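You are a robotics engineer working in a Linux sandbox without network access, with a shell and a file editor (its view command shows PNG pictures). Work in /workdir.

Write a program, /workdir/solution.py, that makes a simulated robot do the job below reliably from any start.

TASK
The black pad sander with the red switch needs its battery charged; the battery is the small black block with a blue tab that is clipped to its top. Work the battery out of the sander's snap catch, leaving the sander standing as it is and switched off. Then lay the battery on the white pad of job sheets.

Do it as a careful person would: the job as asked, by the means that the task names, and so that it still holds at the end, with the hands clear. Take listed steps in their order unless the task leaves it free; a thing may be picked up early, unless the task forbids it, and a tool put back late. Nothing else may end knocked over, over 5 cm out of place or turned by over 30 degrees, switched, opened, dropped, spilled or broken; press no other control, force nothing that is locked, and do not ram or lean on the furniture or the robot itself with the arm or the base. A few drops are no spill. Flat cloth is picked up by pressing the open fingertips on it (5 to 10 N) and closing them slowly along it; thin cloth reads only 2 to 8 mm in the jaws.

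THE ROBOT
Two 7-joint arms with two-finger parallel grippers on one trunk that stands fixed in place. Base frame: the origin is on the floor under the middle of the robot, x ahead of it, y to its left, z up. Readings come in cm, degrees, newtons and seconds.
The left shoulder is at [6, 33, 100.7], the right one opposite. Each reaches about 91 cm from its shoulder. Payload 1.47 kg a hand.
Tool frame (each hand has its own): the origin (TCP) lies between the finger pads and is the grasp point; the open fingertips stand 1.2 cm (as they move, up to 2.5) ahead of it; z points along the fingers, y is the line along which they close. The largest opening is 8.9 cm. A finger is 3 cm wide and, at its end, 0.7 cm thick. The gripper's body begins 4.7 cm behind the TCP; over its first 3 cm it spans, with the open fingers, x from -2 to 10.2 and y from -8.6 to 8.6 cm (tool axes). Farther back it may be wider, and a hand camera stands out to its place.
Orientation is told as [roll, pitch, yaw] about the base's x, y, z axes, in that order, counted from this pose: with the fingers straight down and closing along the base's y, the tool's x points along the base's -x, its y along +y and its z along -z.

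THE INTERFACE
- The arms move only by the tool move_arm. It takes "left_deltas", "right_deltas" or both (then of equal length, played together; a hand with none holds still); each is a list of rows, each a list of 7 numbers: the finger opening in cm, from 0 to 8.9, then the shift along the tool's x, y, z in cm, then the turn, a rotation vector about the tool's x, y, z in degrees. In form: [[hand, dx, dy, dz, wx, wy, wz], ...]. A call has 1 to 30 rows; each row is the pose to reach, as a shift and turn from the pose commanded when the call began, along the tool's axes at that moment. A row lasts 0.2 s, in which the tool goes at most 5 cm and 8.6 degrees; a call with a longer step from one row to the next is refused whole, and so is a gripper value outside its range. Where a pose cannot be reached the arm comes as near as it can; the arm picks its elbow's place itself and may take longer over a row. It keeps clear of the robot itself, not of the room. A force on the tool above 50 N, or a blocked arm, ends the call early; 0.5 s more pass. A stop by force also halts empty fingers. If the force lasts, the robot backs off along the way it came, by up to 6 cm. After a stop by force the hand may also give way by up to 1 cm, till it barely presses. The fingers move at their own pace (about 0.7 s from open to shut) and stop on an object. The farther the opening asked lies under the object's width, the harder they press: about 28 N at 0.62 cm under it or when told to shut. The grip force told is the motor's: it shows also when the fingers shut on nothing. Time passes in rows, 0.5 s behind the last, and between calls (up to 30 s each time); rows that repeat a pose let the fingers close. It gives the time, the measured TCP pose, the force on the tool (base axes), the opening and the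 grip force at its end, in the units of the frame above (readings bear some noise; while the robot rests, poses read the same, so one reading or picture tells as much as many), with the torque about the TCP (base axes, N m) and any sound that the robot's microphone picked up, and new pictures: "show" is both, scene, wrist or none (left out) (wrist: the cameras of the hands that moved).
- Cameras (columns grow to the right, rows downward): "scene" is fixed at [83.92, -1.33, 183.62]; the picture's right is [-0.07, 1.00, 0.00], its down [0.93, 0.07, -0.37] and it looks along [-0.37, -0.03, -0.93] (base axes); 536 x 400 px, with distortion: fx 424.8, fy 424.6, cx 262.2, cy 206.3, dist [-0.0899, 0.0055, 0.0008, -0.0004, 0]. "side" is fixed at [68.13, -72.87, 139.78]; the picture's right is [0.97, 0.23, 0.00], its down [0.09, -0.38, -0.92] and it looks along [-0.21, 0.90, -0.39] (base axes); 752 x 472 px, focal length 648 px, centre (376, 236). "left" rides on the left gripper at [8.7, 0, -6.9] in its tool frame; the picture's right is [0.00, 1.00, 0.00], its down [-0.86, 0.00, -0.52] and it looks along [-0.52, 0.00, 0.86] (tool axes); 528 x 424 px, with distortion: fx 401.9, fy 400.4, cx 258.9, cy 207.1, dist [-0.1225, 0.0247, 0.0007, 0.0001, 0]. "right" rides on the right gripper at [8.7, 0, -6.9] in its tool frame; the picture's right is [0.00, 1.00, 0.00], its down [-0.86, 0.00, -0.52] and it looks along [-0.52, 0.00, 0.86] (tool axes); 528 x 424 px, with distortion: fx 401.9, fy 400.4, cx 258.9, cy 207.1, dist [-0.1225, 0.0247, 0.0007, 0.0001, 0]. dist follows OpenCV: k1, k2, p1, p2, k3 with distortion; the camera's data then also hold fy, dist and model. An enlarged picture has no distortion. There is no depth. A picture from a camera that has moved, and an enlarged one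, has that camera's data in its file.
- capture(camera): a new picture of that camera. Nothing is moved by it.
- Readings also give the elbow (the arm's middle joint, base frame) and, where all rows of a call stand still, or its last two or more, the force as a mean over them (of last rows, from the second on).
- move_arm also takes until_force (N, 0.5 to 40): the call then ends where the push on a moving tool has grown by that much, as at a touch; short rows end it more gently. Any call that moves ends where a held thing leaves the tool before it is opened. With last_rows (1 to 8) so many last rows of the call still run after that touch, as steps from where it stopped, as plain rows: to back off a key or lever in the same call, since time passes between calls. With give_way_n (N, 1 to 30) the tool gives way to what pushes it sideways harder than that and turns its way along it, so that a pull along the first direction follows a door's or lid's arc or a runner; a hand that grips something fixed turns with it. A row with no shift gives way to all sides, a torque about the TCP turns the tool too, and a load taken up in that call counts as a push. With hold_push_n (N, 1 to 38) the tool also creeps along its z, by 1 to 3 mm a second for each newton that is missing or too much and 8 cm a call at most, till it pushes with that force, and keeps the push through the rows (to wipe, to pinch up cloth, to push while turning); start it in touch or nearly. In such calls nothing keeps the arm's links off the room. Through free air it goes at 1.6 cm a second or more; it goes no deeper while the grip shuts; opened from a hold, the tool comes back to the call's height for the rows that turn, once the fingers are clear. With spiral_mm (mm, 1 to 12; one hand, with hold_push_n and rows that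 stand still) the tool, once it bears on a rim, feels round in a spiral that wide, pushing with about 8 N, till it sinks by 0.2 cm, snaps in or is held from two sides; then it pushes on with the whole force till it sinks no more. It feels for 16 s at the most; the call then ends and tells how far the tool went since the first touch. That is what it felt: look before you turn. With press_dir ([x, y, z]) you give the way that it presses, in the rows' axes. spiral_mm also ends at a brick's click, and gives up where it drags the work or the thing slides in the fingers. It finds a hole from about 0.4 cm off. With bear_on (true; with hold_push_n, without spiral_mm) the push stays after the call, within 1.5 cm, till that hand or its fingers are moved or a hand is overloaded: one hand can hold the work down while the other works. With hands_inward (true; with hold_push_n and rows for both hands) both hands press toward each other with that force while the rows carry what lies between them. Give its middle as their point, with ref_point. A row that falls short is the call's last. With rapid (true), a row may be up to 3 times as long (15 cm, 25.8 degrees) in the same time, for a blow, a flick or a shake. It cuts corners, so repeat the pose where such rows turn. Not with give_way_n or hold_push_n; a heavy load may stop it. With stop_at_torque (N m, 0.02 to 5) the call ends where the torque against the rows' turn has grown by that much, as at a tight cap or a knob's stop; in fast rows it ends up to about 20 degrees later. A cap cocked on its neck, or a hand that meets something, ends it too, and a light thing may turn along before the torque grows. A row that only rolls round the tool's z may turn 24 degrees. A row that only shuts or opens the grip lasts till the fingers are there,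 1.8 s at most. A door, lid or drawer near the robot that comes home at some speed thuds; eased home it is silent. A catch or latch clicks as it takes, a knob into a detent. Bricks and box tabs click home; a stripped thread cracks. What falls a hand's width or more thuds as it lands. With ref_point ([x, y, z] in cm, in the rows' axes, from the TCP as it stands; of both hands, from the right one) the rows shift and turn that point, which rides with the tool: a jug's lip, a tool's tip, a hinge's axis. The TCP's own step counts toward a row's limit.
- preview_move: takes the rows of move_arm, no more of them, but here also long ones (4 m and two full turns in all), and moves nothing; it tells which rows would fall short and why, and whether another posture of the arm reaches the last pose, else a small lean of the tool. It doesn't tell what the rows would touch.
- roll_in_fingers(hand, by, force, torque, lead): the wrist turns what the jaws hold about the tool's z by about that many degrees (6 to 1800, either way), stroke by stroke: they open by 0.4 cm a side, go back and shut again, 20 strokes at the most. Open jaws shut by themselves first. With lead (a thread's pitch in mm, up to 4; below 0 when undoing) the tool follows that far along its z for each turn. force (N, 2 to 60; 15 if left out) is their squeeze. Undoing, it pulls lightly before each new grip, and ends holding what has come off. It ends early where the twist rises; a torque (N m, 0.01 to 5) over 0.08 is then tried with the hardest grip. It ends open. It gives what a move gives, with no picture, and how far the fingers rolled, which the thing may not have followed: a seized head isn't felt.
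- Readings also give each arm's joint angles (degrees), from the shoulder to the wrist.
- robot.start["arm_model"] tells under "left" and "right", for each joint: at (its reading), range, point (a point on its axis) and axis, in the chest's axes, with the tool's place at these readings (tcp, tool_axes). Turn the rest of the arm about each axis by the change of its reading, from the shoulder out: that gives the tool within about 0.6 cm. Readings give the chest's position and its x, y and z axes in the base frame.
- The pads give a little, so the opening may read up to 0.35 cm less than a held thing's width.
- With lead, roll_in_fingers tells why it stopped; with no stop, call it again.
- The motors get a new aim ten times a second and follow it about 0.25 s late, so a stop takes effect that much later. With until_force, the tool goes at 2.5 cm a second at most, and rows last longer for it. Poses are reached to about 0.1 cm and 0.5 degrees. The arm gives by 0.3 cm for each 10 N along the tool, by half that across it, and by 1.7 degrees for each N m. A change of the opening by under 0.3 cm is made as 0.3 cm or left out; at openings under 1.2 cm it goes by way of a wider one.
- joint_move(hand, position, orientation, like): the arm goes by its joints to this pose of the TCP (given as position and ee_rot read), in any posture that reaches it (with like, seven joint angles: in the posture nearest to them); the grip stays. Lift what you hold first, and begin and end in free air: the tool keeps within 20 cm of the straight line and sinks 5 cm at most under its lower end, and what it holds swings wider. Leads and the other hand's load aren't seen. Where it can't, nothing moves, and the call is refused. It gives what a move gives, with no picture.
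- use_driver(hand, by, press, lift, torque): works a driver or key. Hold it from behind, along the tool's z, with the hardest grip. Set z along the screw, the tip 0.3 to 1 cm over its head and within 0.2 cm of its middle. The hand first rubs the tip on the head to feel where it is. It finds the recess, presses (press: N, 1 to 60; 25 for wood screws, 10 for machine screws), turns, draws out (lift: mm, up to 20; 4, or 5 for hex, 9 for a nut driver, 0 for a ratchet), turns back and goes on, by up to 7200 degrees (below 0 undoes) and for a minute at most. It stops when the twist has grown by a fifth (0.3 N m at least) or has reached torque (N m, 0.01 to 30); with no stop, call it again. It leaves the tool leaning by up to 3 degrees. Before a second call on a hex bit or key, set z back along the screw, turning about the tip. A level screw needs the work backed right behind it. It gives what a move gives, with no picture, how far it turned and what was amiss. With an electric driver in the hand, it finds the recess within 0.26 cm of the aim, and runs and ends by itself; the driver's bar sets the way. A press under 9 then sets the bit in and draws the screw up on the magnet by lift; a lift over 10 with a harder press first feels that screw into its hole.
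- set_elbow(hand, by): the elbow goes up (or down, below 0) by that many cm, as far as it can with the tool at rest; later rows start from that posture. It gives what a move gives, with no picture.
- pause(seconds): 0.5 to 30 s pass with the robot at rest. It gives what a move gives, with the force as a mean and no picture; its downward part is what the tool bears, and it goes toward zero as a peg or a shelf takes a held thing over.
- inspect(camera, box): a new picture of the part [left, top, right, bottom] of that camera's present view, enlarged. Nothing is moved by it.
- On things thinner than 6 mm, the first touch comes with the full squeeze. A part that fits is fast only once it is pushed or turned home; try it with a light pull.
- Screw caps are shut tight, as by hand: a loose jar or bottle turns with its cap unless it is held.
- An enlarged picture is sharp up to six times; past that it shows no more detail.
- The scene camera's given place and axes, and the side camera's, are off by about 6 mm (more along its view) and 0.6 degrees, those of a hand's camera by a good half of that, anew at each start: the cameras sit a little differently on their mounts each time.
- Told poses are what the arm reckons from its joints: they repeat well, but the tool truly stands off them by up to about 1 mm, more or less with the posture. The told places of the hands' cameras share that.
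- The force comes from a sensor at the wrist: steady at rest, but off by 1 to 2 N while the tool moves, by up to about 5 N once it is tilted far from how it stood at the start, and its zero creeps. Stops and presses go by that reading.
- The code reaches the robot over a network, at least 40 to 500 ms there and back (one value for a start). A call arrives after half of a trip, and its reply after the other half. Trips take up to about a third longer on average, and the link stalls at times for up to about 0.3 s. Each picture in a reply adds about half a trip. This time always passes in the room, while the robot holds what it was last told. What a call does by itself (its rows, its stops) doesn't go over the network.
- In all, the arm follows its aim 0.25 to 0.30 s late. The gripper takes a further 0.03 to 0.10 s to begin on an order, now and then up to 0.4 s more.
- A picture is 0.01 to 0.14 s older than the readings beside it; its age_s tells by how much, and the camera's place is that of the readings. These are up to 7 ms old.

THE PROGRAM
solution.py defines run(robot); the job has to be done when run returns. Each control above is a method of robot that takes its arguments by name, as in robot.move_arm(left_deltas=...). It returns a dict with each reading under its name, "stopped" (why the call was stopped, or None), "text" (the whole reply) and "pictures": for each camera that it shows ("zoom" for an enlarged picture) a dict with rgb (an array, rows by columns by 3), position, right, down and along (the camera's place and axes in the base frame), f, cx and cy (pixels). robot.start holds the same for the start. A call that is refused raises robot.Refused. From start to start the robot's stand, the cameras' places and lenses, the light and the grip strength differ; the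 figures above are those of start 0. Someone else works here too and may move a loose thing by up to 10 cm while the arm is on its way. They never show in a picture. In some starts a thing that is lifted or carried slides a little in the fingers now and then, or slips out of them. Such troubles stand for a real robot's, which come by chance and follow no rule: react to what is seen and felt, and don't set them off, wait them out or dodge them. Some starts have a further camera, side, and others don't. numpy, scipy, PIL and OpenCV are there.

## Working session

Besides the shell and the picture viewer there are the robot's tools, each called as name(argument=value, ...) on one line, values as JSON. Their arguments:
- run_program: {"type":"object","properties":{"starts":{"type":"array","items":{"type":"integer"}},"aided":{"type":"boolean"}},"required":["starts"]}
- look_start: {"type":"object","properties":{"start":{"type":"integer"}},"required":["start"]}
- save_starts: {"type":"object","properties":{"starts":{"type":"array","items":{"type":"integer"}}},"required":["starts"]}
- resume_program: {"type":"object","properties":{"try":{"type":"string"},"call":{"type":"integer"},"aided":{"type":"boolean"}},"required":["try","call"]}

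Start 0 reads:
time_s: 0.0
left_position: [36.51, 14.18, 120.74]
left_ee_rot: [0.0, 0.0, 0.0]
left_force: [0.0, 0.0, 0.0]
left_ft_torque: [0.0, 0.0, 0.0]
left_gripper_width: 8.88
left_grasp_force: 0.0
left_joint angles: [81.1, -22.2, -34.8, 93.5, -12.8, 104.6, -134.9]
left_elbow: [7.9, 40.38, 129.51]
right_position: [33.22, -20.76, 124.63]
right_ee_rot: [0.0, 0.0, 0.0]
right_force: [0.0, 0.0, 0.0]
right_ft_torque: [0.0, 0.0, 0.0]
right_gripper_width: 8.88
right_grasp_force: 0.0
right_joint angles: [69.5, -28.2, -26.3, 91.7, -13.1, 113.5, -139.3]
right_elbow: [4.8, -42.9, 128.7]
chest position: [-0.01, 0.01, 100.71]
chest axes: [[1.0, 0.0002, 0.0], [-0.0002, 1.0, 0.0], [0.0, 0.0, 1.0]]
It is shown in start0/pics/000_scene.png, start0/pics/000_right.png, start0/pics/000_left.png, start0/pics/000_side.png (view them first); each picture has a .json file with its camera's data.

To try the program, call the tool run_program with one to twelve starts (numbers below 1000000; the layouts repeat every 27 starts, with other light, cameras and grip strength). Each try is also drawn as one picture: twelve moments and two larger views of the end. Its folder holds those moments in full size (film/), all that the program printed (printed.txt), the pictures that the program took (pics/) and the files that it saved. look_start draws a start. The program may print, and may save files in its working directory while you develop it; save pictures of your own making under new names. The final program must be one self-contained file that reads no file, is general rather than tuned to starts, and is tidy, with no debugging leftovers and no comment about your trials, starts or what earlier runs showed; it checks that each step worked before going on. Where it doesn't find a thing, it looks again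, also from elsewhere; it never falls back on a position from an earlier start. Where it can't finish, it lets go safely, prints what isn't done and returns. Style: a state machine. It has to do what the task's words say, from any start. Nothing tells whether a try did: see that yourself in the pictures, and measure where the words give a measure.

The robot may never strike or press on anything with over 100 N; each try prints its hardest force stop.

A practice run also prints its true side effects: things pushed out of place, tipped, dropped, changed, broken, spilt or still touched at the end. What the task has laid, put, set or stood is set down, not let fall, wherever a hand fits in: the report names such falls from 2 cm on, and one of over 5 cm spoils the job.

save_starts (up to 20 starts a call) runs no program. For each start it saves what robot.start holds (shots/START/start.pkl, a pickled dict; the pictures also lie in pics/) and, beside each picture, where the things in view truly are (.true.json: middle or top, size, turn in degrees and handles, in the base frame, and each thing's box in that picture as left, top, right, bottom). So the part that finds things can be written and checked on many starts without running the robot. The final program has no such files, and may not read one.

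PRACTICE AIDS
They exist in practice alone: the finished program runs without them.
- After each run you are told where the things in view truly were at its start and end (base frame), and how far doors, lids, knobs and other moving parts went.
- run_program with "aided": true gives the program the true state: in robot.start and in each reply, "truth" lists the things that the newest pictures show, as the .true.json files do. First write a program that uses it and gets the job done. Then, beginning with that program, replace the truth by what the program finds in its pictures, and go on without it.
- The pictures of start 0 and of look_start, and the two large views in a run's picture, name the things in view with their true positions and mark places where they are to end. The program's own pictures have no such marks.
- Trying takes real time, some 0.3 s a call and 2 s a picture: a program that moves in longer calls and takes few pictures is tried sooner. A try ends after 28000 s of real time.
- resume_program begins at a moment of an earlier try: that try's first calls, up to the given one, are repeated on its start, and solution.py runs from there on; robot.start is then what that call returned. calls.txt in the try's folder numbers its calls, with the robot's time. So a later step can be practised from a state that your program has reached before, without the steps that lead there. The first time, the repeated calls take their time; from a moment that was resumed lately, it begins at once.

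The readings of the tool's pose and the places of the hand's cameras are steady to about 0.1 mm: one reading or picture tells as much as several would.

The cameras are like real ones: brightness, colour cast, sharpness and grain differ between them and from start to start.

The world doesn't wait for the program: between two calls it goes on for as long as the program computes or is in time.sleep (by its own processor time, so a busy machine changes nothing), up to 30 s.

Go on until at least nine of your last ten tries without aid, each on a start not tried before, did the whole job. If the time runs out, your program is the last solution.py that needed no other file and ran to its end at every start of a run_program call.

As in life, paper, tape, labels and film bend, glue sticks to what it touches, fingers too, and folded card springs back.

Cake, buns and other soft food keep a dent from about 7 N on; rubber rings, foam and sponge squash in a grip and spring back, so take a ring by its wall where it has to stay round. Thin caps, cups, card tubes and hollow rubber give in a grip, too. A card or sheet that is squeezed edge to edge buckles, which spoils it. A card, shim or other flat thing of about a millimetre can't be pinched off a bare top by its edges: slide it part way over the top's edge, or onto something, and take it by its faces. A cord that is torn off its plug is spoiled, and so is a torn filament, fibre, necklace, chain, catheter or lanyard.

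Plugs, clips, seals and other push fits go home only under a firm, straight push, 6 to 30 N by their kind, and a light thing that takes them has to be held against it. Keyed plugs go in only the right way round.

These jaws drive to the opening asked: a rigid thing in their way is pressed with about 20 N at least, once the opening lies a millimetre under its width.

```bash
cd /workdir; ls -laR . | head -60; for f in start0/pics/*.json; do echo $f; cat $f; echo; done; nproc; free -g; python3 -V
```

```text
.:
total 16
drwxr-xr-x  4 agent agent 4096 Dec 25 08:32 .
drwxr-xr-x 22 root  root  4096 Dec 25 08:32 ..
drwxr-xr-x  2 agent agent 4096 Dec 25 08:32 pics
drwxr-xr-x  3 agent agent 4096 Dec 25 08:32 start0

./pics:
total 8
drwxr-xr-x 2 agent agent 4096 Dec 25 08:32 .
drwxr-xr-x 4 agent agent 4096 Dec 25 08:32 ..

./start0:
total 12
drwxr-xr-x 3 agent agent 4096 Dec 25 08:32 .
drwxr-xr-x 4 agent agent 4096 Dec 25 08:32 ..
drwxr-xr-x 2 agent agent 4096 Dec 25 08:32 pics

./start0/pics:
total 1568
drwxr-xr-x 2 agent agent   4096 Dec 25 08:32 .
drwxr-xr-x 3 agent agent   4096 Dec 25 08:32 ..
-rw-r--r-- 1 agent agent    271 Jan  1  1970 000_left.json
-rw-r--r-- 1 agent agent 357870 Jan  1  1970 000_left.png
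-rw-r--r-- 1 agent agent    270 Jan  1  1970 000_right.json
-rw-r--r-- 1 agent agent 335676 Jan  1  1970 000_right.png
-rw-r--r-- 1 agent agent    275 Jan  1  1970 000_scene.json
-rw-r--r-- 1 agent agent 337410 Jan  1  1970 000_scene.png
-rw-r--r-- 1 agent agent    196 Jan  1  1970 000_side.json
-rw-r--r-- 1 agent agent 544373 Jan  1  1970 000_side.png
start0/pics/000_left.json
{"position": [27.87, 14.15, 127.71], "right": [-0.0009, 1.0, 0.0001], "down": [0.8555, 0.0008, 0.5179], "along": [0.5179, 0.0005, -0.8555], "f": 401.9, "cx": 258.9, "cy": 207.1, "fy": 400.4, "dist": [-0.1225, 0.0247, 0.0007, 0.0001, 0], "model": "radial", "age_s": 0.021}
start0/pics/000_right.json
{"position": [24.52, -20.77, 131.59], "right": [0.0001, 1.0, 0.0006], "down": [0.856, -0.0005, 0.5169], "along": [0.5169, 0.0004, -0.856], "f": 401.9, "cx": 258.9, "cy": 207.1, "fy": 400.4, "dist": [-0.1225, 0.0247, 0.0007, 0.0001, 0], "model": "radial", "age_s": 0.035}
start0/pics/000_scene.json
{"position": [83.92, -1.33, 183.62], "right": [-0.0745, 0.9972, 0.0], "down": [0.9255, 0.0692, -0.3724], "along": [-0.3713, -0.0278, -0.9281], "f": 424.8, "cx": 262.2, "cy": 206.3, "fy": 424.6, "dist": [-0.0899, 0.0055, 0.0008, -0.0004, 0], "model": "radial", "age_s": 0.039}
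start0/pics/000_side.json
{"position": [68.13, -72.87, 139.78], "right": [0.9733, 0.2295, 0.0], "down": [0.0888, -0.3764, -0.9222], "along": [-0.2117, 0.8976, -0.3867], "f": 648.4, "cx": 376.0, "cy": 236.0, "age_s": 0.035}
2
               total        used        free      shared  buff/cache   available
Mem:               3           0           3           0           0           3
Swap:              0           0           0
Python 3.13.15
```

View /workdir/start0/pics/000_scene.png

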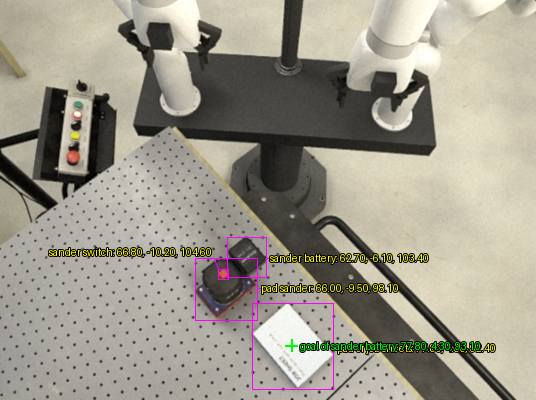

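View /workdir/start0/pics/000_right.png

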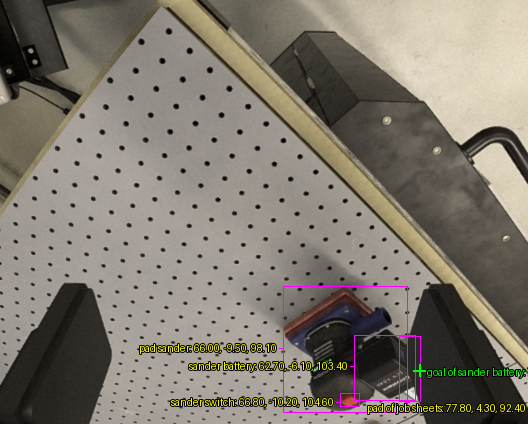

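View /workdir/start0/pics/000_left.png

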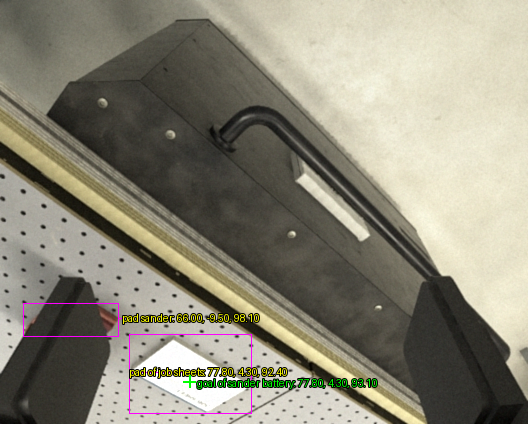

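View /workdir/start0/pics/000_side.png

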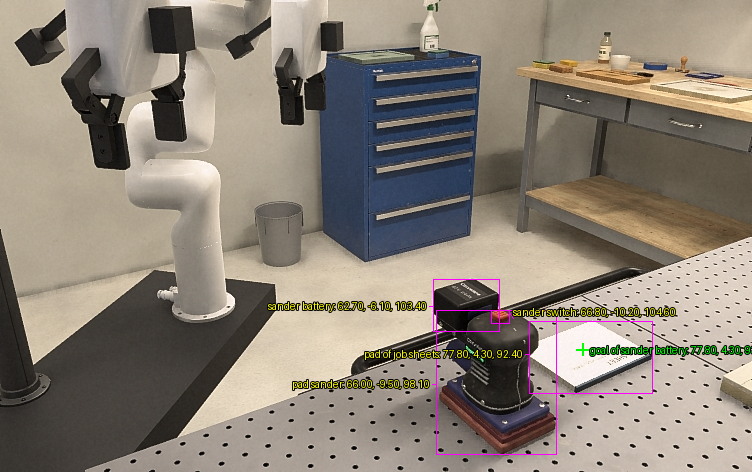

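save_starts(starts=[0,1,2,3,4,5,6,7,8,9,10,11,12,13])

```text
shots/0: start.pkl, pics/000_scene.true.json, pics/000_right.true.json, pics/000_left.true.json, pics/000_side.true.json
shots/1: start.pkl, pics/000_scene.true.json, pics/000_right.true.json, pics/000_left.true.json, pics/000_side.true.json
shots/2: start.pkl, pics/000_scene.true.json, pics/000_right.true.json, pics/000_left.true.json, pics/000_side.true.json
shots/3: start.pkl, pics/000_scene.true.json, pics/000_right.true.json, pics/000_left.true.json, pics/000_side.true.json
shots/4: start.pkl, pics/000_scene.true.json, pics/000_right.true.json, pics/000_left.true.json, pics/000_side.true.json
shots/5: start.pkl, pics/000_scene.true.json, pics/000_right.true.json, pics/000_left.true.json, pics/000_side.true.json
shots/6: start.pkl, pics/000_scene.true.json, pics/000_right.true.json, pics/000_left.true.json, pics/000_side.true.json
shots/7: start.pkl, pics/000_scene.true.json, pics/000_right.true.json, pics/000_left.true.json, pics/000_side.true.json
shots/8: start.pkl, pics/000_scene.true.json, pics/000_right.true.json, pics/000_left.true.json, pics/000_side.true.json
shots/9: start.pkl, pics/000_scene.true.json, pics/000_right.true.json, pics/000_left.true.json, pics/000_side.true.json
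shots/10: start.pkl, pics/000_scene.true.json, pics/000_right.true.json, pics/000_left.true.json, pics/000_side.true.json
shots/11: start.pkl, pics/000_scene.true.json, pics/000_right.true.json, pics/000_left.true.json, pics/000_side.true.json
shots/12: start.pkl, pics/000_scene.true.json, pics/000_right.true.json, pics/000_left.true.json, pics/000_side.true.json
shots/13: start.pkl, pics/000_scene.true.json, pics/000_right.true.json, pics/000_left.true.json, pics/000_side.true.json
```

```bash
cd /workdir; ls -R shots/0 shots/1; for f in shots/0/pics/*.true.json; do echo $f; cat $f; echo; done; python3 -c "
import pickle
s=pickle.load(open('shots/0/start.pkl','rb'))
for k,v in s.items():
    if k=='pictures':
        for c,p in v.items():
            print(c,{a:(b.shape if hasattr(b,'shape') else b) for a,b in p.items()})
    else: print(k,':',v)
"; pip list 2>/dev/null
```

```text
shots/0:
pics
start.pkl

shots/0/pics:
000_left.json
000_left.png
000_left.true.json
000_right.json
000_right.png
000_right.true.json
000_scene.json
000_scene.png
000_scene.true.json
000_side.json
000_side.png
000_side.true.json

shots/1:
pics
start.pkl

shots/1/pics:
000_left.json
000_left.png
000_left.true.json
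000_right.json
000_right.png
000_right.true.json
000_scene.json
000_scene.png
000_scene.true.json
000_side.json
000_side.png
000_side.true.json
shots/0/pics/000_left.true.json
{"time_s": 0.0, "things": [{"name": "pad sander", "centre": [66.0, -9.5, 98.1], "size": [14.4, 8.0, 12.3], "yaw": -45.0, "tilt": 0, "foot_top_z": [92.0, 104.3], "box": [23, 303, 118, 336]}, {"name": "sander battery", "centre": [62.7, -6.1, 103.4], "size": [5.0, 6.2, 3.4], "yaw": -45.0, "tilt": 0, "foot_top_z": [101.7, 105.1]}, {"name": "pad of job sheets", "centre": [77.8, 4.3, 92.4], "size": [14.0, 10.0, 0.8], "yaw": -135.0, "tilt": 0, "foot_top_z": [92.0, 92.8], "box": [129, 334, 251, 413]}, {"name": "sander switch", "centre": [66.8, -10.2, 104.6], "handles": [[66.8, -10.2, 105.0]], "moves": "slides", "axis": [0.71, -0.71, 0.0], "now": 0.0, "shut_open": [0.0, 1.0]}]}
shots/0/pics/000_right.true.json
{"time_s": 0.0, "things": [{"name": "pad sander", "centre": [66.0, -9.5, 98.1], "size": [14.4, 8.0, 12.3], "yaw": -45.0, "tilt": 0, "foot_top_z": [92.0, 104.3], "box": [283, 286, 407, 412]}, {"name": "sander battery", "centre": [62.7, -6.1, 103.4], "size": [5.0, 6.2, 3.4], "yaw": -45.0, "tilt": 0, "foot_top_z": [101.7, 105.1], "box": [354, 335, 415, 400]}, {"name": "pad of job sheets", "centre": [77.8, 4.3, 92.4], "size": [14.0, 10.0, 0.8], "yaw": -135.0, "tilt": 0, "foot_top_z": [92.0, 92.8], "box": [399, 336, 420, 401]}, {"name": "sander switch", "centre": [66.8, -10.2, 104.6], "handles": [[66.8, -10.2, 105.0]], "moves": "slides", "axis": [0.71, -0.71, 0.0], "now": 0.0, "shut_open": [0.0, 1.0], "box": [340, 393, 359, 406]}]}
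shots/0/pics/000_scene.true.json
{"time_s": 0.0, "things": [{"name": "pad sander", "centre": [66.0, -9.5, 98.1], "size": [14.4, 8.0, 12.3], "yaw": -45.0, "tilt": 0, "foot_top_z": [92.0, 104.3], "box": [195, 258, 257, 320]}, {"name": "sander battery", "centre": [62.7, -6.1, 103.4], "size": [5.0, 6.2, 3.4], "yaw": -45.0, "tilt": 0, "foot_top_z": [101.7, 105.1], "box": [227, 237, 266, 277]}, {"name": "pad of job sheets", "centre": [77.8, 4.3, 92.4], "size": [14.0, 10.0, 0.8], "yaw": -135.0, "tilt": 0, "foot_top_z": [92.0, 92.8], "box": [252, 303, 333, 389]}, {"name": "sander switch", "centre": [66.8, -10.2, 104.6], "handles": [[66.8, -10.2, 105.0]], "moves": "slides", "axis": [0.71, -0.71, 0.0], "now": 0.0, "shut_open": [0.0, 1.0], "box": [218, 269, 228, 279]}]}
shots/0/pics/000_side.true.json
{"time_s": 0.0, "things": [{"name": "pad sander", "centre": [66.0, -9.5, 98.1], "size": [14.4, 8.0, 12.3], "yaw": -45.0, "tilt": 0, "foot_top_z": [92.0, 104.3], "box": [436, 310, 556, 454]}, {"name": "sander battery", "centre": [62.7, -6.1, 103.4], "size": [5.0, 6.2, 3.4], "yaw": -45.0, "tilt": 0, "foot_top_z": [101.7, 105.1], "box": [433, 279, 499, 331]}, {"name": "pad of job sheets", "centre": [77.8, 4.3, 92.4], "size": [14.0, 10.0, 0.8], "yaw": -135.0, "tilt": 0, "foot_top_z": [92.0, 92.8], "box": [529, 321, 652, 393]}, {"name": "sander switch", "centre": [66.8, -10.2, 104.6], "handles": [[66.8, -10.2, 105.0]], "moves": "slides", "axis": [0.71, -0.71, 0.0], "now": 0.0, "shut_open": [0.0, 1.0], "box": [491, 310, 509, 323]}]}
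stopped : None
text : time_s: 0.0
left_position: [36.51, 14.18, 120.74]
left_ee_rot: [0.0, 0.0, 0.0]
left_force: [0.0, 0.0, 0.0]
left_ft_torque: [0.0, 0.0, 0.0]
left_gripper_width: 8.88
left_grasp_force: 0.0
left_joint angles: [81.1, -22.2, -34.8, 93.5, -12.8, 104.6, -134.9]
left_elbow: [7.9, 40.38, 129.51]
right_position: [33.22, -20.76, 124.63]
right_ee_rot: [0.0, 0.0, 0.0]
right_force: [0.0, 0.0, 0.0]
right_ft_torque: [0.0, 0.0, 0.0]
right_gripper_width: 8.88
right_grasp_force: 0.0
right_joint angles: [69.5, -28.2, -26.3, 91.7, -13.1, 113.5, -139.3]
right_elbow: [4.8, -42.9, 128.7]
chest position: [-0.01, 0.01, 100.71]
chest axes: [[1.0, 0.0002, 0.0], [-0.0002, 1.0, 0.0], [0.0, 0.0, 1.0]]
time_s : 0.0
left_position : [36.51, 14.18, 120.74]
left_ee_rot : [0.0, 0.0, 0.0]
left_force : [0.0, 0.0, 0.0]
left_ft_torque : [0.0, 0.0, 0.0]
left_gripper_width : 8.88
left_grasp_force : 0.0
left_joint angles : [81.1, -22.2, -34.8, 93.5, -12.8, 104.6, -134.9]
left_elbow : [7.9, 40.38, 129.51]
right_position : [33.22, -20.76, 124.63]
right_ee_rot : [0.0, 0.0, 0.0]
right_force : [0.0, 0.0, 0.0]
right_ft_torque : [0.0, 0.0, 0.0]
right_gripper_width : 8.88
right_grasp_force : 0.0
right_joint angles : [69.5, -28.2, -26.3, 91.7, -13.1, 113.5, -139.3]
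right_elbow : [4.8, -42.9, 128.7]
chest position : [-0.01, 0.01, 100.71]
chest axes : [[1.0, 0.0002, 0.0], [-0.0002, 1.0, 0.0], [0.0, 0.0, 1.0]]
scene {'position': (3,), 'right': (3,), 'down': (3,), 'along': (3,), 'f': 424.8, 'cx': 262.2, 'cy': 206.3, 'fy': 424.6, 'dist': (5,), 'model': 'radial', 'age_s': 0.039, 'rgb': (400, 536, 3)}
right {'position': (3,), 'right': (3,), 'down': (3,), 'along': (3,), 'f': 401.9, 'cx': 258.9, 'cy': 207.1, 'fy': 400.4, 'dist': (5,), 'model': 'radial', 'age_s': 0.035, 'rgb': (424, 528, 3)}
left {'position': (3,), 'right': (3,), 'down': (3,), 'along': (3,), 'f': 401.9, 'cx': 258.9, 'cy': 207.1, 'fy': 400.4, 'dist': (5,), 'model': 'radial', 'age_s': 0.021, 'rgb': (424, 528, 3)}
side {'position': (3,), 'right': (3,), 'down': (3,), 'along': (3,), 'f': 648.4, 'cx': 376.0, 'cy': 236.0, 'age_s': 0.035, 'rgb': (472, 752, 3)}
arm_model : {'left': {'at': [81.07, -22.16, -34.76, 93.53, -12.84, 104.59, -134.92], 'range': [[-175.0, 175.0], [-116.0, 118.0], [-175.0, 175.0], [-3.0, 181.0], [-175.0, 175.0], [-95.0, 178.0], [-175.0, 175.0]], 'point': [[6.0, 33.0, 0.0], [6.0, 33.0, 0.0], [4.28, 43.92, 27.14], [7.86, 40.44, 28.76], [31.15, 19.55, 44.71], [31.15, 19.55, 44.71], [36.52, 14.16, 35.02]], 'axis': [[0.0, 0.0, -1.0], [0.9879, 0.1552, 0.0], [0.0585, -0.3727, -0.9261], [0.7297, 0.6491, -0.2151], [-0.6836, 0.6849, -0.2522], [0.7078, 0.7064, 0.0], [-0.0003, 0.0003, 1.0]], 'slides': [False, False, False, False, False, False, False], 'tcp': [36.52, 14.16, 20.04], 'tool_axes': [[-1.0, -0.0005, -0.0003], [-0.0005, 1.0, -0.0003], [0.0003, -0.0003, -1.0]]}, 'right': {'at': [69.53, -28.23, -26.27, 91.66, -13.15, 113.49, -139.26], 'range': [[-175.0, 175.0], [-116.0, 118.0], [-175.0, 175.0], [-3.0, 181.0], [-175.0, 175.0], [-95.0, 178.0], [-175.0, 175.0]], 'point':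 [[6.0, -33.0, 0.0], [6.0, -33.0, 0.0], [1.15, -45.98, 25.82], [4.78, -42.91, 28.04], [27.47, -25.73, 48.61], [27.47, -25.73, 48.61], [33.23, -20.77, 38.91]], 'axis': [[0.0, 0.0, 1.0], [-0.9369, 0.3497, 0.0], [-0.1654, -0.4431, 0.8811], [-0.7037, 0.6789, 0.2093], [0.6954, 0.598, 0.3985], [-0.6522, 0.758, 0.0007], [-0.0006, 0.0004, -1.0]], 'slides': [False, False, False, False, False, False, False], 'tcp': [33.22, -20.76, 23.93], 'tool_axes': [[-1.0, 0.0006, 0.0006], [0.0006, 1.0, 0.0004], [-0.0006, 0.0004, -1.0]]}}
```

```bash
cd /workdir; mkdir -p dev; cat > dev/summ.py <<'E'
import pickle,json,glob,sys,os
import numpy as np
for d in sorted(glob.glob('shots/*'),key=lambda p:int(p.split('/')[1])):
    s=pickle.load(open(d+'/start.pkl','rb'))
    t=json.load(open(d+'/pics/000_scene.true.json'))['things']
    print(d,list(s['pictures']),'L',s['left_position'],'R',s['right_position'],'cam',s['pictures']['scene']['position'], 'chest',s['chest position'])
    for x in t: print('    ',x['name'],x['centre'],x.get('size'),x.get('yaw'),x.get('foot_top_z'),x.get('box'))
E
python3 dev/summ.py; python3 -c "import numpy,scipy,cv2,PIL;print(numpy.__version__,scipy.__version__,cv2.__version__,PIL.__version__)"; python3 -c "import matplotlib; print(matplotlib.__version__)"; python3 -c "import sklearn"; python3 -c "import torch"; which gcc g++ cc
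```

```text
shots/0 ['scene', 'right', 'left', 'side'] L [36.51, 14.18, 120.74] R [33.22, -20.76, 124.63] cam [ 83.92  -1.33 183.62] chest [-0.01, 0.01, 100.71]
     pad sander [66.0, -9.5, 98.1] [14.4, 8.0, 12.3] -45.0 [92.0, 104.3] [195, 258, 257, 320]
     sander battery [62.7, -6.1, 103.4] [5.0, 6.2, 3.4] -45.0 [101.7, 105.1] [227, 237, 266, 277]
     pad of job sheets [77.8, 4.3, 92.4] [14.0, 10.0, 0.8] -135.0 [92.0, 92.8] [252, 303, 333, 389]
     sander switch [66.8, -10.2, 104.6] None None None [218, 269, 228, 279]
shots/1 ['scene', 'right', 'left', 'side'] L [29.99, 11.31, 126.76] R [36.61, -13.84, 118.94] cam [ 79.06  -0.44 181.89] chest [-0.02, 0.0, 100.7]
     pad sander [62.5, -5.9, 98.1] [14.4, 8.0, 12.3] -45.0 [92.0, 104.3] [197, 268, 261, 334]
     sander battery [59.1, -2.5, 103.4] [5.0, 6.2, 3.4] -45.0 [101.7, 105.1] [229, 245, 269, 287]
     pad of job sheets [74.2, 7.8, 92.4] [14.0, 10.0, 0.8] -135.0 [92.0, 92.8] [261, 309, 346, 395]
     sander switch [63.2, -6.6, 104.6] None None None [221, 282, 233, 292]
shots/2 ['scene', 'right', 'left', 'side'] L [31.09, 7.65, 128.21] R [29.22, -13.29, 126.9] cam [ 5.8090e+01 -6.0000e-02  1.8589e+02] chest [-0.0, 0.01, 100.69]
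     pad sander [59.0, -9.5, 98.1] [14.4, 8.0, 12.3] -45.0 [92.0, 104.3] [195, 223, 250, 267]
     sander battery [55.6, -6.1, 103.4] [5.0, 6.2, 3.4] -45.0 [101.7, 105.1] [234, 221, 264, 256]
     pad of job sheets [70.7, 4.3, 92.4] [14.0, 10.0, 0.8] -135.0 [92.0, 92.8] [219, 291, 274, 363]
     sander switch [59.7, -10.2, 104.6] None None None [215, 237, 224, 247]
shots/3 ['scene', 'right', 'left', 'side'] L [36.32, 14.68, 122.96] R [35.66, -16.21, 124.77] cam [ 77.74 -11.57 182.91] chest [-0.0, 0.0, 100.72]
     pad sander [66.0, -9.5, 98.1] [14.4, 8.0, 12.3] -45.0 [92.0, 104.3] [217, 282, 278, 350]
     sander battery [62.7, -6.1, 103.4] [5.0, 6.2, 3.4] -45.0 [101.7, 105.1] [241, 255, 282, 295]
     pad of job sheets [77.8, 4.3, 92.4] [14.0, 10.0, 0.8] -135.0 [92.0, 92.8] [295, 302, 382, 380]
     sander switch [66.8, -10.2, 104.6] None None None [242, 298, 253, 309]
shots/4 ['scene', 'right', 'left', 'side'] L [36.52, 14.05, 120.77] R [36.65, -13.76, 119.35] cam [ 78.4   10.11 181.97] chest [-0.0, -0.01, 100.7]
     pad sander [62.5, -5.9, 98.1] [14.4, 8.0, 12.3] -45.0 [92.0, 104.3] [174, 233, 238, 294]
     sander battery [59.1, -2.5, 103.4] [5.0, 6.2, 3.4] -45.0 [101.7, 105.1] [211, 216, 249, 258]
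     pad of job sheets [74.2, 7.8, 92.4] [14.0, 10.0, 0.8] -135.0 [92.0, 92.8] [220, 294, 298, 382]
     sander switch [63.2, -6.6, 104.6] None None None [196, 245, 206, 255]
shots/5 ['scene', 'right', 'left', 'side'] L [31.16, 7.38, 126.07] R [35.29, -17.07, 120.08] cam [ 71.55   9.59 182.19] chest [0.0, 0.01, 100.69]
     pad sander [59.0, -9.5, 98.1] [14.4, 8.0, 12.3] -45.0 [92.0, 104.3] [165, 217, 228, 277]
     sander battery [55.6, -6.1, 103.4] [5.0, 6.2, 3.4] -45.0 [101.7, 105.1] [203, 205, 239, 247]
     pad of job sheets [70.7, 4.3, 92.4] [14.0, 10.0, 0.8] -135.0 [92.0, 92.8] [202, 289, 274, 376]
     sander switch [59.7, -10.2, 104.6] None None None [185, 229, 195, 240]
shots/6 ['scene', 'right', 'left', 'side'] L [37.71, 10.65, 122.57] R [33.91, -19.51, 118.98] cam [ 90.2  -19.31 216.76] chest [0.01, 0.01, 100.71]
     pad sander [66.0, -9.5, 98.1] [14.4, 8.0, 12.3] -45.0 [92.0, 104.3] [219, 268, 260, 320]
     sander battery [62.7, -6.1, 103.4] [5.0, 6.2, 3.4] -45.0 [101.7, 105.1] [228, 246, 258, 273]
     pad of job sheets [77.8, 4.3, 92.4] [14.0, 10.0, 0.8] -135.0 [92.0, 92.8] [281, 272, 344, 324]
     sander switch [66.8, -10.2, 104.6] None None None [233, 278, 241, 286]
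shots/7 ['scene', 'right', 'left', 'side'] L [35.38, 16.71, 117.64] R [29.92, -11.42, 127.19] cam [ 63.21  10.83 186.66] chest [0.01, -0.01, 100.69]
     pad sander [62.5, -5.9, 98.1] [14.4, 8.0, 12.3] -45.0 [92.0, 104.3] [187, 215, 236, 260]
     sander battery [59.1, -2.5, 103.4] [5.0, 6.2, 3.4] -45.0 [101.7, 105.1] [224, 219, 251, 253]
     pad of job sheets [74.2, 7.8, 92.4] [14.0, 10.0, 0.8] -135.0 [92.0, 92.8] [189, 288, 243, 358]
     sander switch [63.2, -6.6, 104.6] None None None [205, 228, 213, 237]
shots/8 ['scene', 'right', 'left', 'side'] L [38.21, 8.54, 120.47] R [34.21, -19.1, 124.99] cam [ 59.37   5.54 185.38] chest [0.01, -0.01, 100.7]
     pad sander [59.0, -9.5, 98.1] [14.4, 8.0, 12.3] -45.0 [92.0, 104.3] [182, 210, 235, 253]
     sander battery [55.6, -6.1, 103.4] [5.0, 6.2, 3.4] -45.0 [101.7, 105.1] [221, 211, 249, 245]
     pad of job sheets [70.7, 4.3, 92.4] [14.0, 10.0, 0.8] -135.0 [92.0, 92.8] [195, 285, 245, 354]
     sander switch [59.7, -10.2, 104.6] None None None [200, 222, 209, 231]
shots/9 ['scene', 'right', 'left', 'side'] L [35.02, 17.64, 122.13] R [34.73, -18.11, 118.8] cam [ 70.08   3.52 186.14] chest [-0.01, 0.0, 100.68]
     pad sander [62.5, -5.9, 98.1] [14.4, 8.0, 12.3] -45.0 [92.0, 104.3] [182, 248, 248, 305]
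     sander battery [59.1, -2.5, 103.4] [5.0, 6.2, 3.4] -45.0 [101.7, 105.1] [219, 229, 259, 272]
     pad of job sheets [74.2, 7.8, 92.4] [14.0, 10.0, 0.8] -135.0 [92.0, 92.8] [235, 299, 315, 387]
     sander switch [63.2, -6.6, 104.6] None None None [206, 261, 217, 272]
shots/10 ['scene', 'right', 'left', 'side'] L [30.72, 9.16, 127.08] R [34.68, -18.29, 118.82] cam [ 43.    25.03 181.69] chest [-0.01, 0.01, 100.7]
     pad sander [59.0, -9.5, 98.1] [14.4, 8.0, 12.3] -45.0 [92.0, 104.3] [198, 164, 261, 240]
     sander battery [55.6, -6.1, 103.4] [5.0, 6.2, 3.4] -45.0 [101.7, 105.1] [219, 190, 264, 234]
     pad of job sheets [70.7, 4.3, 92.4] [14.0, 10.0, 0.8] -135.0 [92.0, 92.8] [104, 224, 195, 305]
     sander switch [59.7, -10.2, 104.6] None None None [220, 176, 232, 187]
shots/11 ['scene', 'right', 'left', 'side'] L [36.14, 15.05, 122.25] R [36.44, -14.39, 118.34] cam [ 74.36   0.61 183.67] chest [0.02, -0.01, 100.71]
     pad sander [62.5, -5.9, 98.1] [14.4, 8.0, 12.3] -45.0 [92.0, 104.3] [192, 260, 261, 327]
     sander battery [59.1, -2.5, 103.4] [5.0, 6.2, 3.4] -45.0 [101.7, 105.1] [227, 235, 271, 281]
     pad of job sheets [74.2, 7.8, 92.4] [14.0, 10.0, 0.8] -135.0 [92.0, 92.8] [259, 304, 350, 399]
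     sander switch [63.2, -6.6, 104.6] None None None [218, 275, 230, 286]
shots/12 ['scene', 'right', 'left', 'side'] L [36.21, 14.84, 122.91] R [33.01, -21.07, 125.95] cam [ 57.27 -17.01 185.34] chest [0.01, 0.02, 100.71]
     pad sander [59.0, -9.5, 98.1] [14.4, 8.0, 12.3] -45.0 [92.0, 104.3] [259, 231, 324, 300]
     sander battery [55.6, -6.1, 103.4] [5.0, 6.2, 3.4] -45.0 [101.7, 105.1] [253, 203, 300, 246]
     pad of job sheets [70.7, 4.3, 92.4] [14.0, 10.0, 0.8] -135.0 [92.0, 92.8] [323, 166, 414, 246]
     sander switch [59.7, -10.2, 104.6] None None None [287, 250, 299, 262]
shots/13 ['scene', 'right', 'left', 'side'] L [35.4, 16.69, 119.6] R [36.02, -15.39, 117.87] cam [ 65.35  29.68 181.58] chest [-0.0, -0.02, 100.7]
     pad sander [62.5, -5.9, 98.1] [14.4, 8.0, 12.3] -45.0 [92.0, 104.3] [148, 182, 223, 246]
     sander battery [59.1, -2.5, 103.4] [5.0, 6.2, 3.4] -45.0 [101.7, 105.1] [186, 189, 223, 230]
     pad of job sheets [74.2, 7.8, 92.4] [14.0, 10.0, 0.8] -135.0 [92.0, 92.8] [123, 268, 200, 355]
     sander switch [63.2, -6.6, 104.6] None None None [168, 193, 179, 203]
2.3.5 1.16.1 4.12.0 12.3.0Traceback (most recent call last):
  File "<string>", line 1, in <module>
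    import matplotlib; print(matplotlib.__version__)
    ^^^^^^^^^^^^^^^^^
ModuleNotFoundError: No module named 'matplotlib'
Traceback (most recent call last):
  File "<string>", line 1, in <module>
    import sklearn
ModuleNotFoundError: No module named 'sklearn'
Traceback (most recent call last):
  File "<string>", line 1, in <module>
    import torch
ModuleNotFoundError: No module named 'torch'
which: no gcc in (/usr/local/sbin:/usr/local/bin:/usr/sbin:/usr/bin:/sbin:/bin)
which: no g++ in (/usr/local/sbin:/usr/local/bin:/usr/sbin:/usr/bin:/sbin:/bin)
which: no cc in (/usr/local/sbin:/usr/local/bin:/usr/sbin:/usr/bin:/sbin:/bin)
```

```bash
cd /workdir; cat > dev/mont.py <<'E'
import sys,cv2,numpy as np
def mont(files,out,cols=3,scale=1.0,labels=None):
    ims=[cv2.imread(f) if isinstance(f,str) else f for f in files]
    ims=[cv2.resize(i,None,fx=scale,fy=scale,interpolation=cv2.INTER_AREA if scale<1 else cv2.INTER_CUBIC) for i in ims]
    h=max(i.shape[0] for i in ims);w=max(i.shape[1] for i in ims)
    rows=(len(ims)+cols-1)//cols
    M=np.zeros((rows*h,cols*w,3),np.uint8)
    for k,i in enumerate(ims):
        r,c=divmod(k,cols);M[r*h:r*h+i.shape[0],c*w:c*w+i.shape[1]]=i
        if labels: cv2.putText(M,str(labels[k]),(c*w+4,r*h+16),0,0.5,(0,255,255),1)
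    cv2.imwrite(out,M)
if __name__=='__main__':
    mont(sys.argv[4:],sys.argv[1],int(sys.argv[2]),float(sys.argv[3]),[f.replace('pics/','')[-28:] for f in sys.argv[4:]])
E
python3 dev/mont.py dev/m1.png 3 1 shots/{1,2,3,4,5,6,7,8,9}/pics/000_scene.png
```

```text
(no output)
```

View /workdir/dev/m1.png

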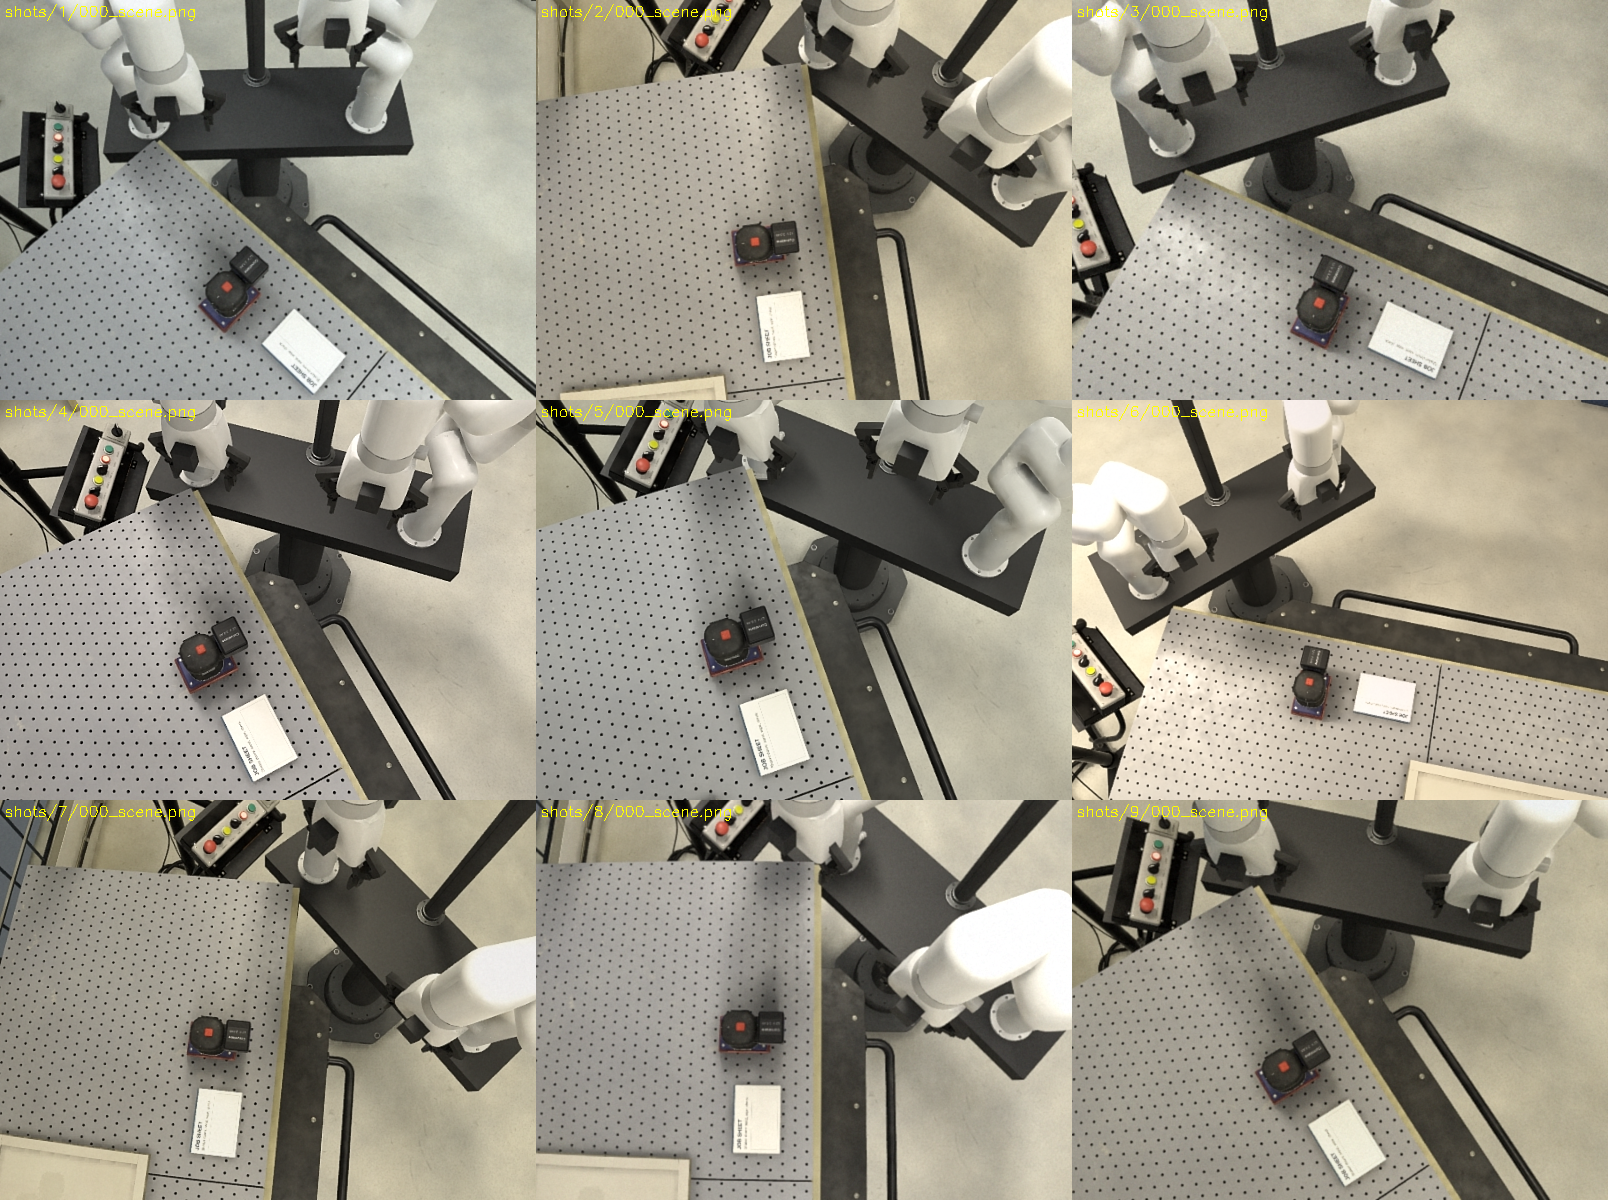

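save_starts(starts=[14,15,16,17,18,19,20,21,22,23,24,25,26])

```text
shots/14: start.pkl, pics/000_scene.true.json, pics/000_right.true.json, pics/000_left.true.json, pics/000_side.true.json
shots/15: start.pkl, pics/000_scene.true.json, pics/000_right.true.json, pics/000_left.true.json, pics/000_side.true.json
shots/16: start.pkl, pics/000_scene.true.json, pics/000_right.true.json, pics/000_left.true.json, pics/000_side.true.json
shots/17: start.pkl, pics/000_scene.true.json, pics/000_right.true.json, pics/000_left.true.json, pics/000_side.true.json
shots/18: start.pkl, pics/000_scene.true.json, pics/000_right.true.json, pics/000_left.true.json, pics/000_side.true.json
shots/19: start.pkl, pics/000_scene.true.json, pics/000_right.true.json, pics/000_left.true.json, pics/000_side.true.json
shots/20: start.pkl, pics/000_scene.true.json, pics/000_right.true.json, pics/000_left.true.json, pics/000_side.true.json
shots/21: start.pkl, pics/000_scene.true.json, pics/000_right.true.json, pics/000_left.true.json, pics/000_side.true.json
shots/22: start.pkl, pics/000_scene.true.json, pics/000_right.true.json, pics/000_left.true.json, pics/000_side.true.json
shots/23: start.pkl, pics/000_scene.true.json, pics/000_right.true.json, pics/000_left.true.json, pics/000_side.true.json
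shots/24: start.pkl, pics/000_scene.true.json, pics/000_right.true.json, pics/000_left.true.json, pics/000_side.true.json
shots/25: start.pkl, pics/000_scene.true.json, pics/000_right.true.json, pics/000_left.true.json, pics/000_side.true.json
shots/26: start.pkl, pics/000_scene.true.json, pics/000_right.true.json, pics/000_left.true.json, pics/000_side.true.json
```

```bash
cd /workdir; python3 dev/summ.py | tail -65 | grep -v switch; python3 dev/mont.py dev/m1.png 4 0.75 shots/{10,11,12,13,14,15,16,17,18,19,20,21,22,23,24,25}/pics/000_scene.png
```

```text
shots/14 ['scene', 'right', 'left', 'side'] L [37.52, 11.18, 121.23] R [35.3, -16.92, 120.11] cam [ 73.75  14.65 180.54] chest [0.01, 0.01, 100.71]
     pad sander [59.0, -9.5, 98.1] [14.4, 8.0, 12.3] -45.0 [92.0, 104.3] [182, 199, 237, 254]
     sander battery [55.6, -6.1, 103.4] [5.0, 6.2, 3.4] -45.0 [101.7, 105.1] [223, 197, 252, 233]
     pad of job sheets [70.7, 4.3, 92.4] [14.0, 10.0, 0.8] -135.0 [92.0, 92.8] [201, 284, 255, 360]
shots/15 ['scene', 'right', 'left', 'side'] L [35.98, 15.5, 118.04] R [29.25, -13.16, 127.2] cam [ 56.25  10.07 187.88] chest [0.02, -0.01, 100.69]
     pad sander [62.5, -5.9, 98.1] [14.4, 8.0, 12.3] -45.0 [92.0, 104.3] [161, 190, 238, 250]
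     sander battery [59.1, -2.5, 103.4] [5.0, 6.2, 3.4] -45.0 [101.7, 105.1] [198, 205, 238, 249]
     pad of job sheets [74.2, 7.8, 92.4] [14.0, 10.0, 0.8] -135.0 [92.0, 92.8] [126, 266, 205, 355]
shots/16 ['scene', 'right', 'left', 'side'] L [37.15, 12.47, 123.93] R [33.51, -20.31, 119.02] cam [ 61.84  -7.07 185.84] chest [-0.0, -0.0, 100.67]
     pad sander [59.0, -9.5, 98.1] [14.4, 8.0, 12.3] -45.0 [92.0, 104.3] [207, 280, 264, 344]
     sander battery [55.6, -6.1, 103.4] [5.0, 6.2, 3.4] -45.0 [101.7, 105.1] [220, 251, 263, 289]
     pad of job sheets [70.7, 4.3, 92.4] [14.0, 10.0, 0.8] -135.0 [92.0, 92.8] [293, 278, 379, 350]
shots/17 ['scene', 'right', 'left', 'side'] L [35.6, 16.38, 123.57] R [35.8, -15.82, 117.6] cam [ 62.4   24.21 183.87] chest [0.01, -0.01, 100.7]
     pad sander [62.5, -5.9, 98.1] [14.4, 8.0, 12.3] -45.0 [92.0, 104.3] [163, 174, 243, 243]
     sander battery [59.1, -2.5, 103.4] [5.0, 6.2, 3.4] -45.0 [101.7, 105.1] [203, 186, 244, 232]
     pad of job sheets [74.2, 7.8, 92.4] [14.0, 10.0, 0.8] -135.0 [92.0, 92.8] [123, 258, 208, 352]
shots/18 ['scene', 'right', 'left', 'side'] L [29.63, 12.2, 127.75] R [35.74, -16.15, 122.04] cam [ 66.15   1.71 184.01] chest [0.01, 0.0, 100.72]
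     pad sander [59.0, -9.5, 98.1] [14.4, 8.0, 12.3] -45.0 [92.0, 104.3] [184, 212, 249, 270]
     sander battery [55.6, -6.1, 103.4] [5.0, 6.2, 3.4] -45.0 [101.7, 105.1] [226, 201, 263, 243]
     pad of job sheets [70.7, 4.3, 92.4] [14.0, 10.0, 0.8] -135.0 [92.0, 92.8] [224, 281, 298, 368]
shots/19 ['scene', 'right', 'left', 'side'] L [30.06, 10.96, 128.15] R [33.7, -19.81, 120.66] cam [ 55.57  -2.56 186.81] chest [0.01, 0.02, 100.7]
     pad sander [59.0, -9.5, 98.1] [14.4, 8.0, 12.3] -45.0 [92.0, 104.3] [214, 279, 269, 346]
     sander battery [55.6, -6.1, 103.4] [5.0, 6.2, 3.4] -45.0 [101.7, 105.1] [229, 264, 270, 300]
     pad of job sheets [70.7, 4.3, 92.4] [14.0, 10.0, 0.8] -135.0 [92.0, 92.8] [292, 289, 374, 360]
shots/20 ['scene', 'right', 'left', 'side'] L [37.03, 12.67, 122.36] R [32.83, -21.27, 127.69] cam [ 56.37  -3.39 187.1 ] chest [0.0, -0.01, 100.72]
     pad sander [59.0, -9.5, 98.1] [14.4, 8.0, 12.3] -45.0 [92.0, 104.3] [198, 225, 257, 278]
     sander battery [55.6, -6.1, 103.4] [5.0, 6.2, 3.4] -45.0 [101.7, 105.1] [235, 220, 269, 258]
     pad of job sheets [70.7, 4.3, 92.4] [14.0, 10.0, 0.8] -135.0 [92.0, 92.8] [239, 283, 306, 359]
shots/21 ['scene', 'right', 'left', 'side'] L [36.76, 13.34, 118.68] R [34.16, -19.19, 124.14] cam [ 5.7490e+01 -9.0000e-02  1.8619e+02] chest [-0.02, 0.0, 100.7]
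     pad sander [59.0, -9.5, 98.1] [14.4, 8.0, 12.3] -45.0 [92.0, 104.3] [185, 211, 248, 261]
     sander battery [55.6, -6.1, 103.4] [5.0, 6.2, 3.4] -45.0 [101.7, 105.1] [222, 199, 259, 239]
     pad of job sheets [70.7, 4.3, 92.4] [14.0, 10.0, 0.8] -135.0 [92.0, 92.8] [228, 266, 300, 346]
shots/22 ['scene', 'right', 'left', 'side'] L [31.05, 8.01, 124.54] R [34.39, -18.76, 120.16] cam [ 59.8    6.69 185.45] chest [-0.02, -0.0, 100.69]
     pad sander [59.0, -9.5, 98.1] [14.4, 8.0, 12.3] -45.0 [92.0, 104.3] [180, 197, 235, 246]
     sander battery [55.6, -6.1, 103.4] [5.0, 6.2, 3.4] -45.0 [101.7, 105.1] [221, 200, 252, 238]
     pad of job sheets [70.7, 4.3, 92.4] [14.0, 10.0, 0.8] -135.0 [92.0, 92.8] [184, 276, 242, 351]
shots/23 ['scene', 'right', 'left', 'side'] L [30.54, 9.68, 126.07] R [34.41, -18.7, 127.09] cam [ 72.27 -16.15 181.25] chest [0.02, -0.0, 100.71]
     pad sander [59.0, -9.5, 98.1] [14.4, 8.0, 12.3] -45.0 [92.0, 104.3] [234, 285, 292, 354]
     sander battery [55.6, -6.1, 103.4] [5.0, 6.2, 3.4] -45.0 [101.7, 105.1] [254, 255, 296, 294]
     pad of job sheets [70.7, 4.3, 92.4] [14.0, 10.0, 0.8] -135.0 [92.0, 92.8] [314, 298, 400, 374]
shots/24 ['scene', 'right', 'left', 'side'] L [37.14, 12.4, 120.12] R [35.88, -15.81, 118.62] cam [ 32.11   0.73 182.27] chest [-0.0, -0.0, 100.7]
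     pad sander [59.0, -9.5, 98.1] [14.4, 8.0, 12.3] -45.0 [92.0, 104.3] [263, 150, 335, 226]
     sander battery [55.6, -6.1, 103.4] [5.0, 6.2, 3.4] -45.0 [101.7, 105.1] [260, 175, 307, 222]
     pad of job sheets [70.7, 4.3, 92.4] [14.0, 10.0, 0.8] -135.0 [92.0, 92.8] [173, 108, 262, 189]
shots/25 ['scene', 'right', 'left', 'side'] L [36.54, 14.14, 121.65] R [34.64, -18.27, 120.42] cam [ 74.86  -8.11 181.7 ] chest [-0.0, -0.01, 100.7]
     pad sander [59.0, -9.5, 98.1] [14.4, 8.0, 12.3] -45.0 [92.0, 104.3] [187, 281, 256, 358]
     sander battery [55.6, -6.1, 103.4] [5.0, 6.2, 3.4] -45.0 [101.7, 105.1] [210, 249, 258, 294]
     pad of job sheets [70.7, 4.3, 92.4] [14.0, 10.0, 0.8] -135.0 [92.0, 92.8] [275, 302, 373, 392]
shots/26 ['scene', 'right', 'left', 'side'] L [37.43, 11.32, 120.27] R [32.73, -21.54, 121.68] cam [ 58.04  25.82 181.68] chest [-0.0, 0.01, 100.7]
     pad sander [59.0, -9.5, 98.1] [14.4, 8.0, 12.3] -45.0 [92.0, 104.3] [179, 184, 254, 255]
     sander battery [55.6, -6.1, 103.4] [5.0, 6.2, 3.4] -45.0 [101.7, 105.1] [215, 197, 256, 242]
     pad of job sheets [70.7, 4.3, 92.4] [14.0, 10.0, 0.8] -135.0 [92.0, 92.8] [129, 265, 216, 356]
```

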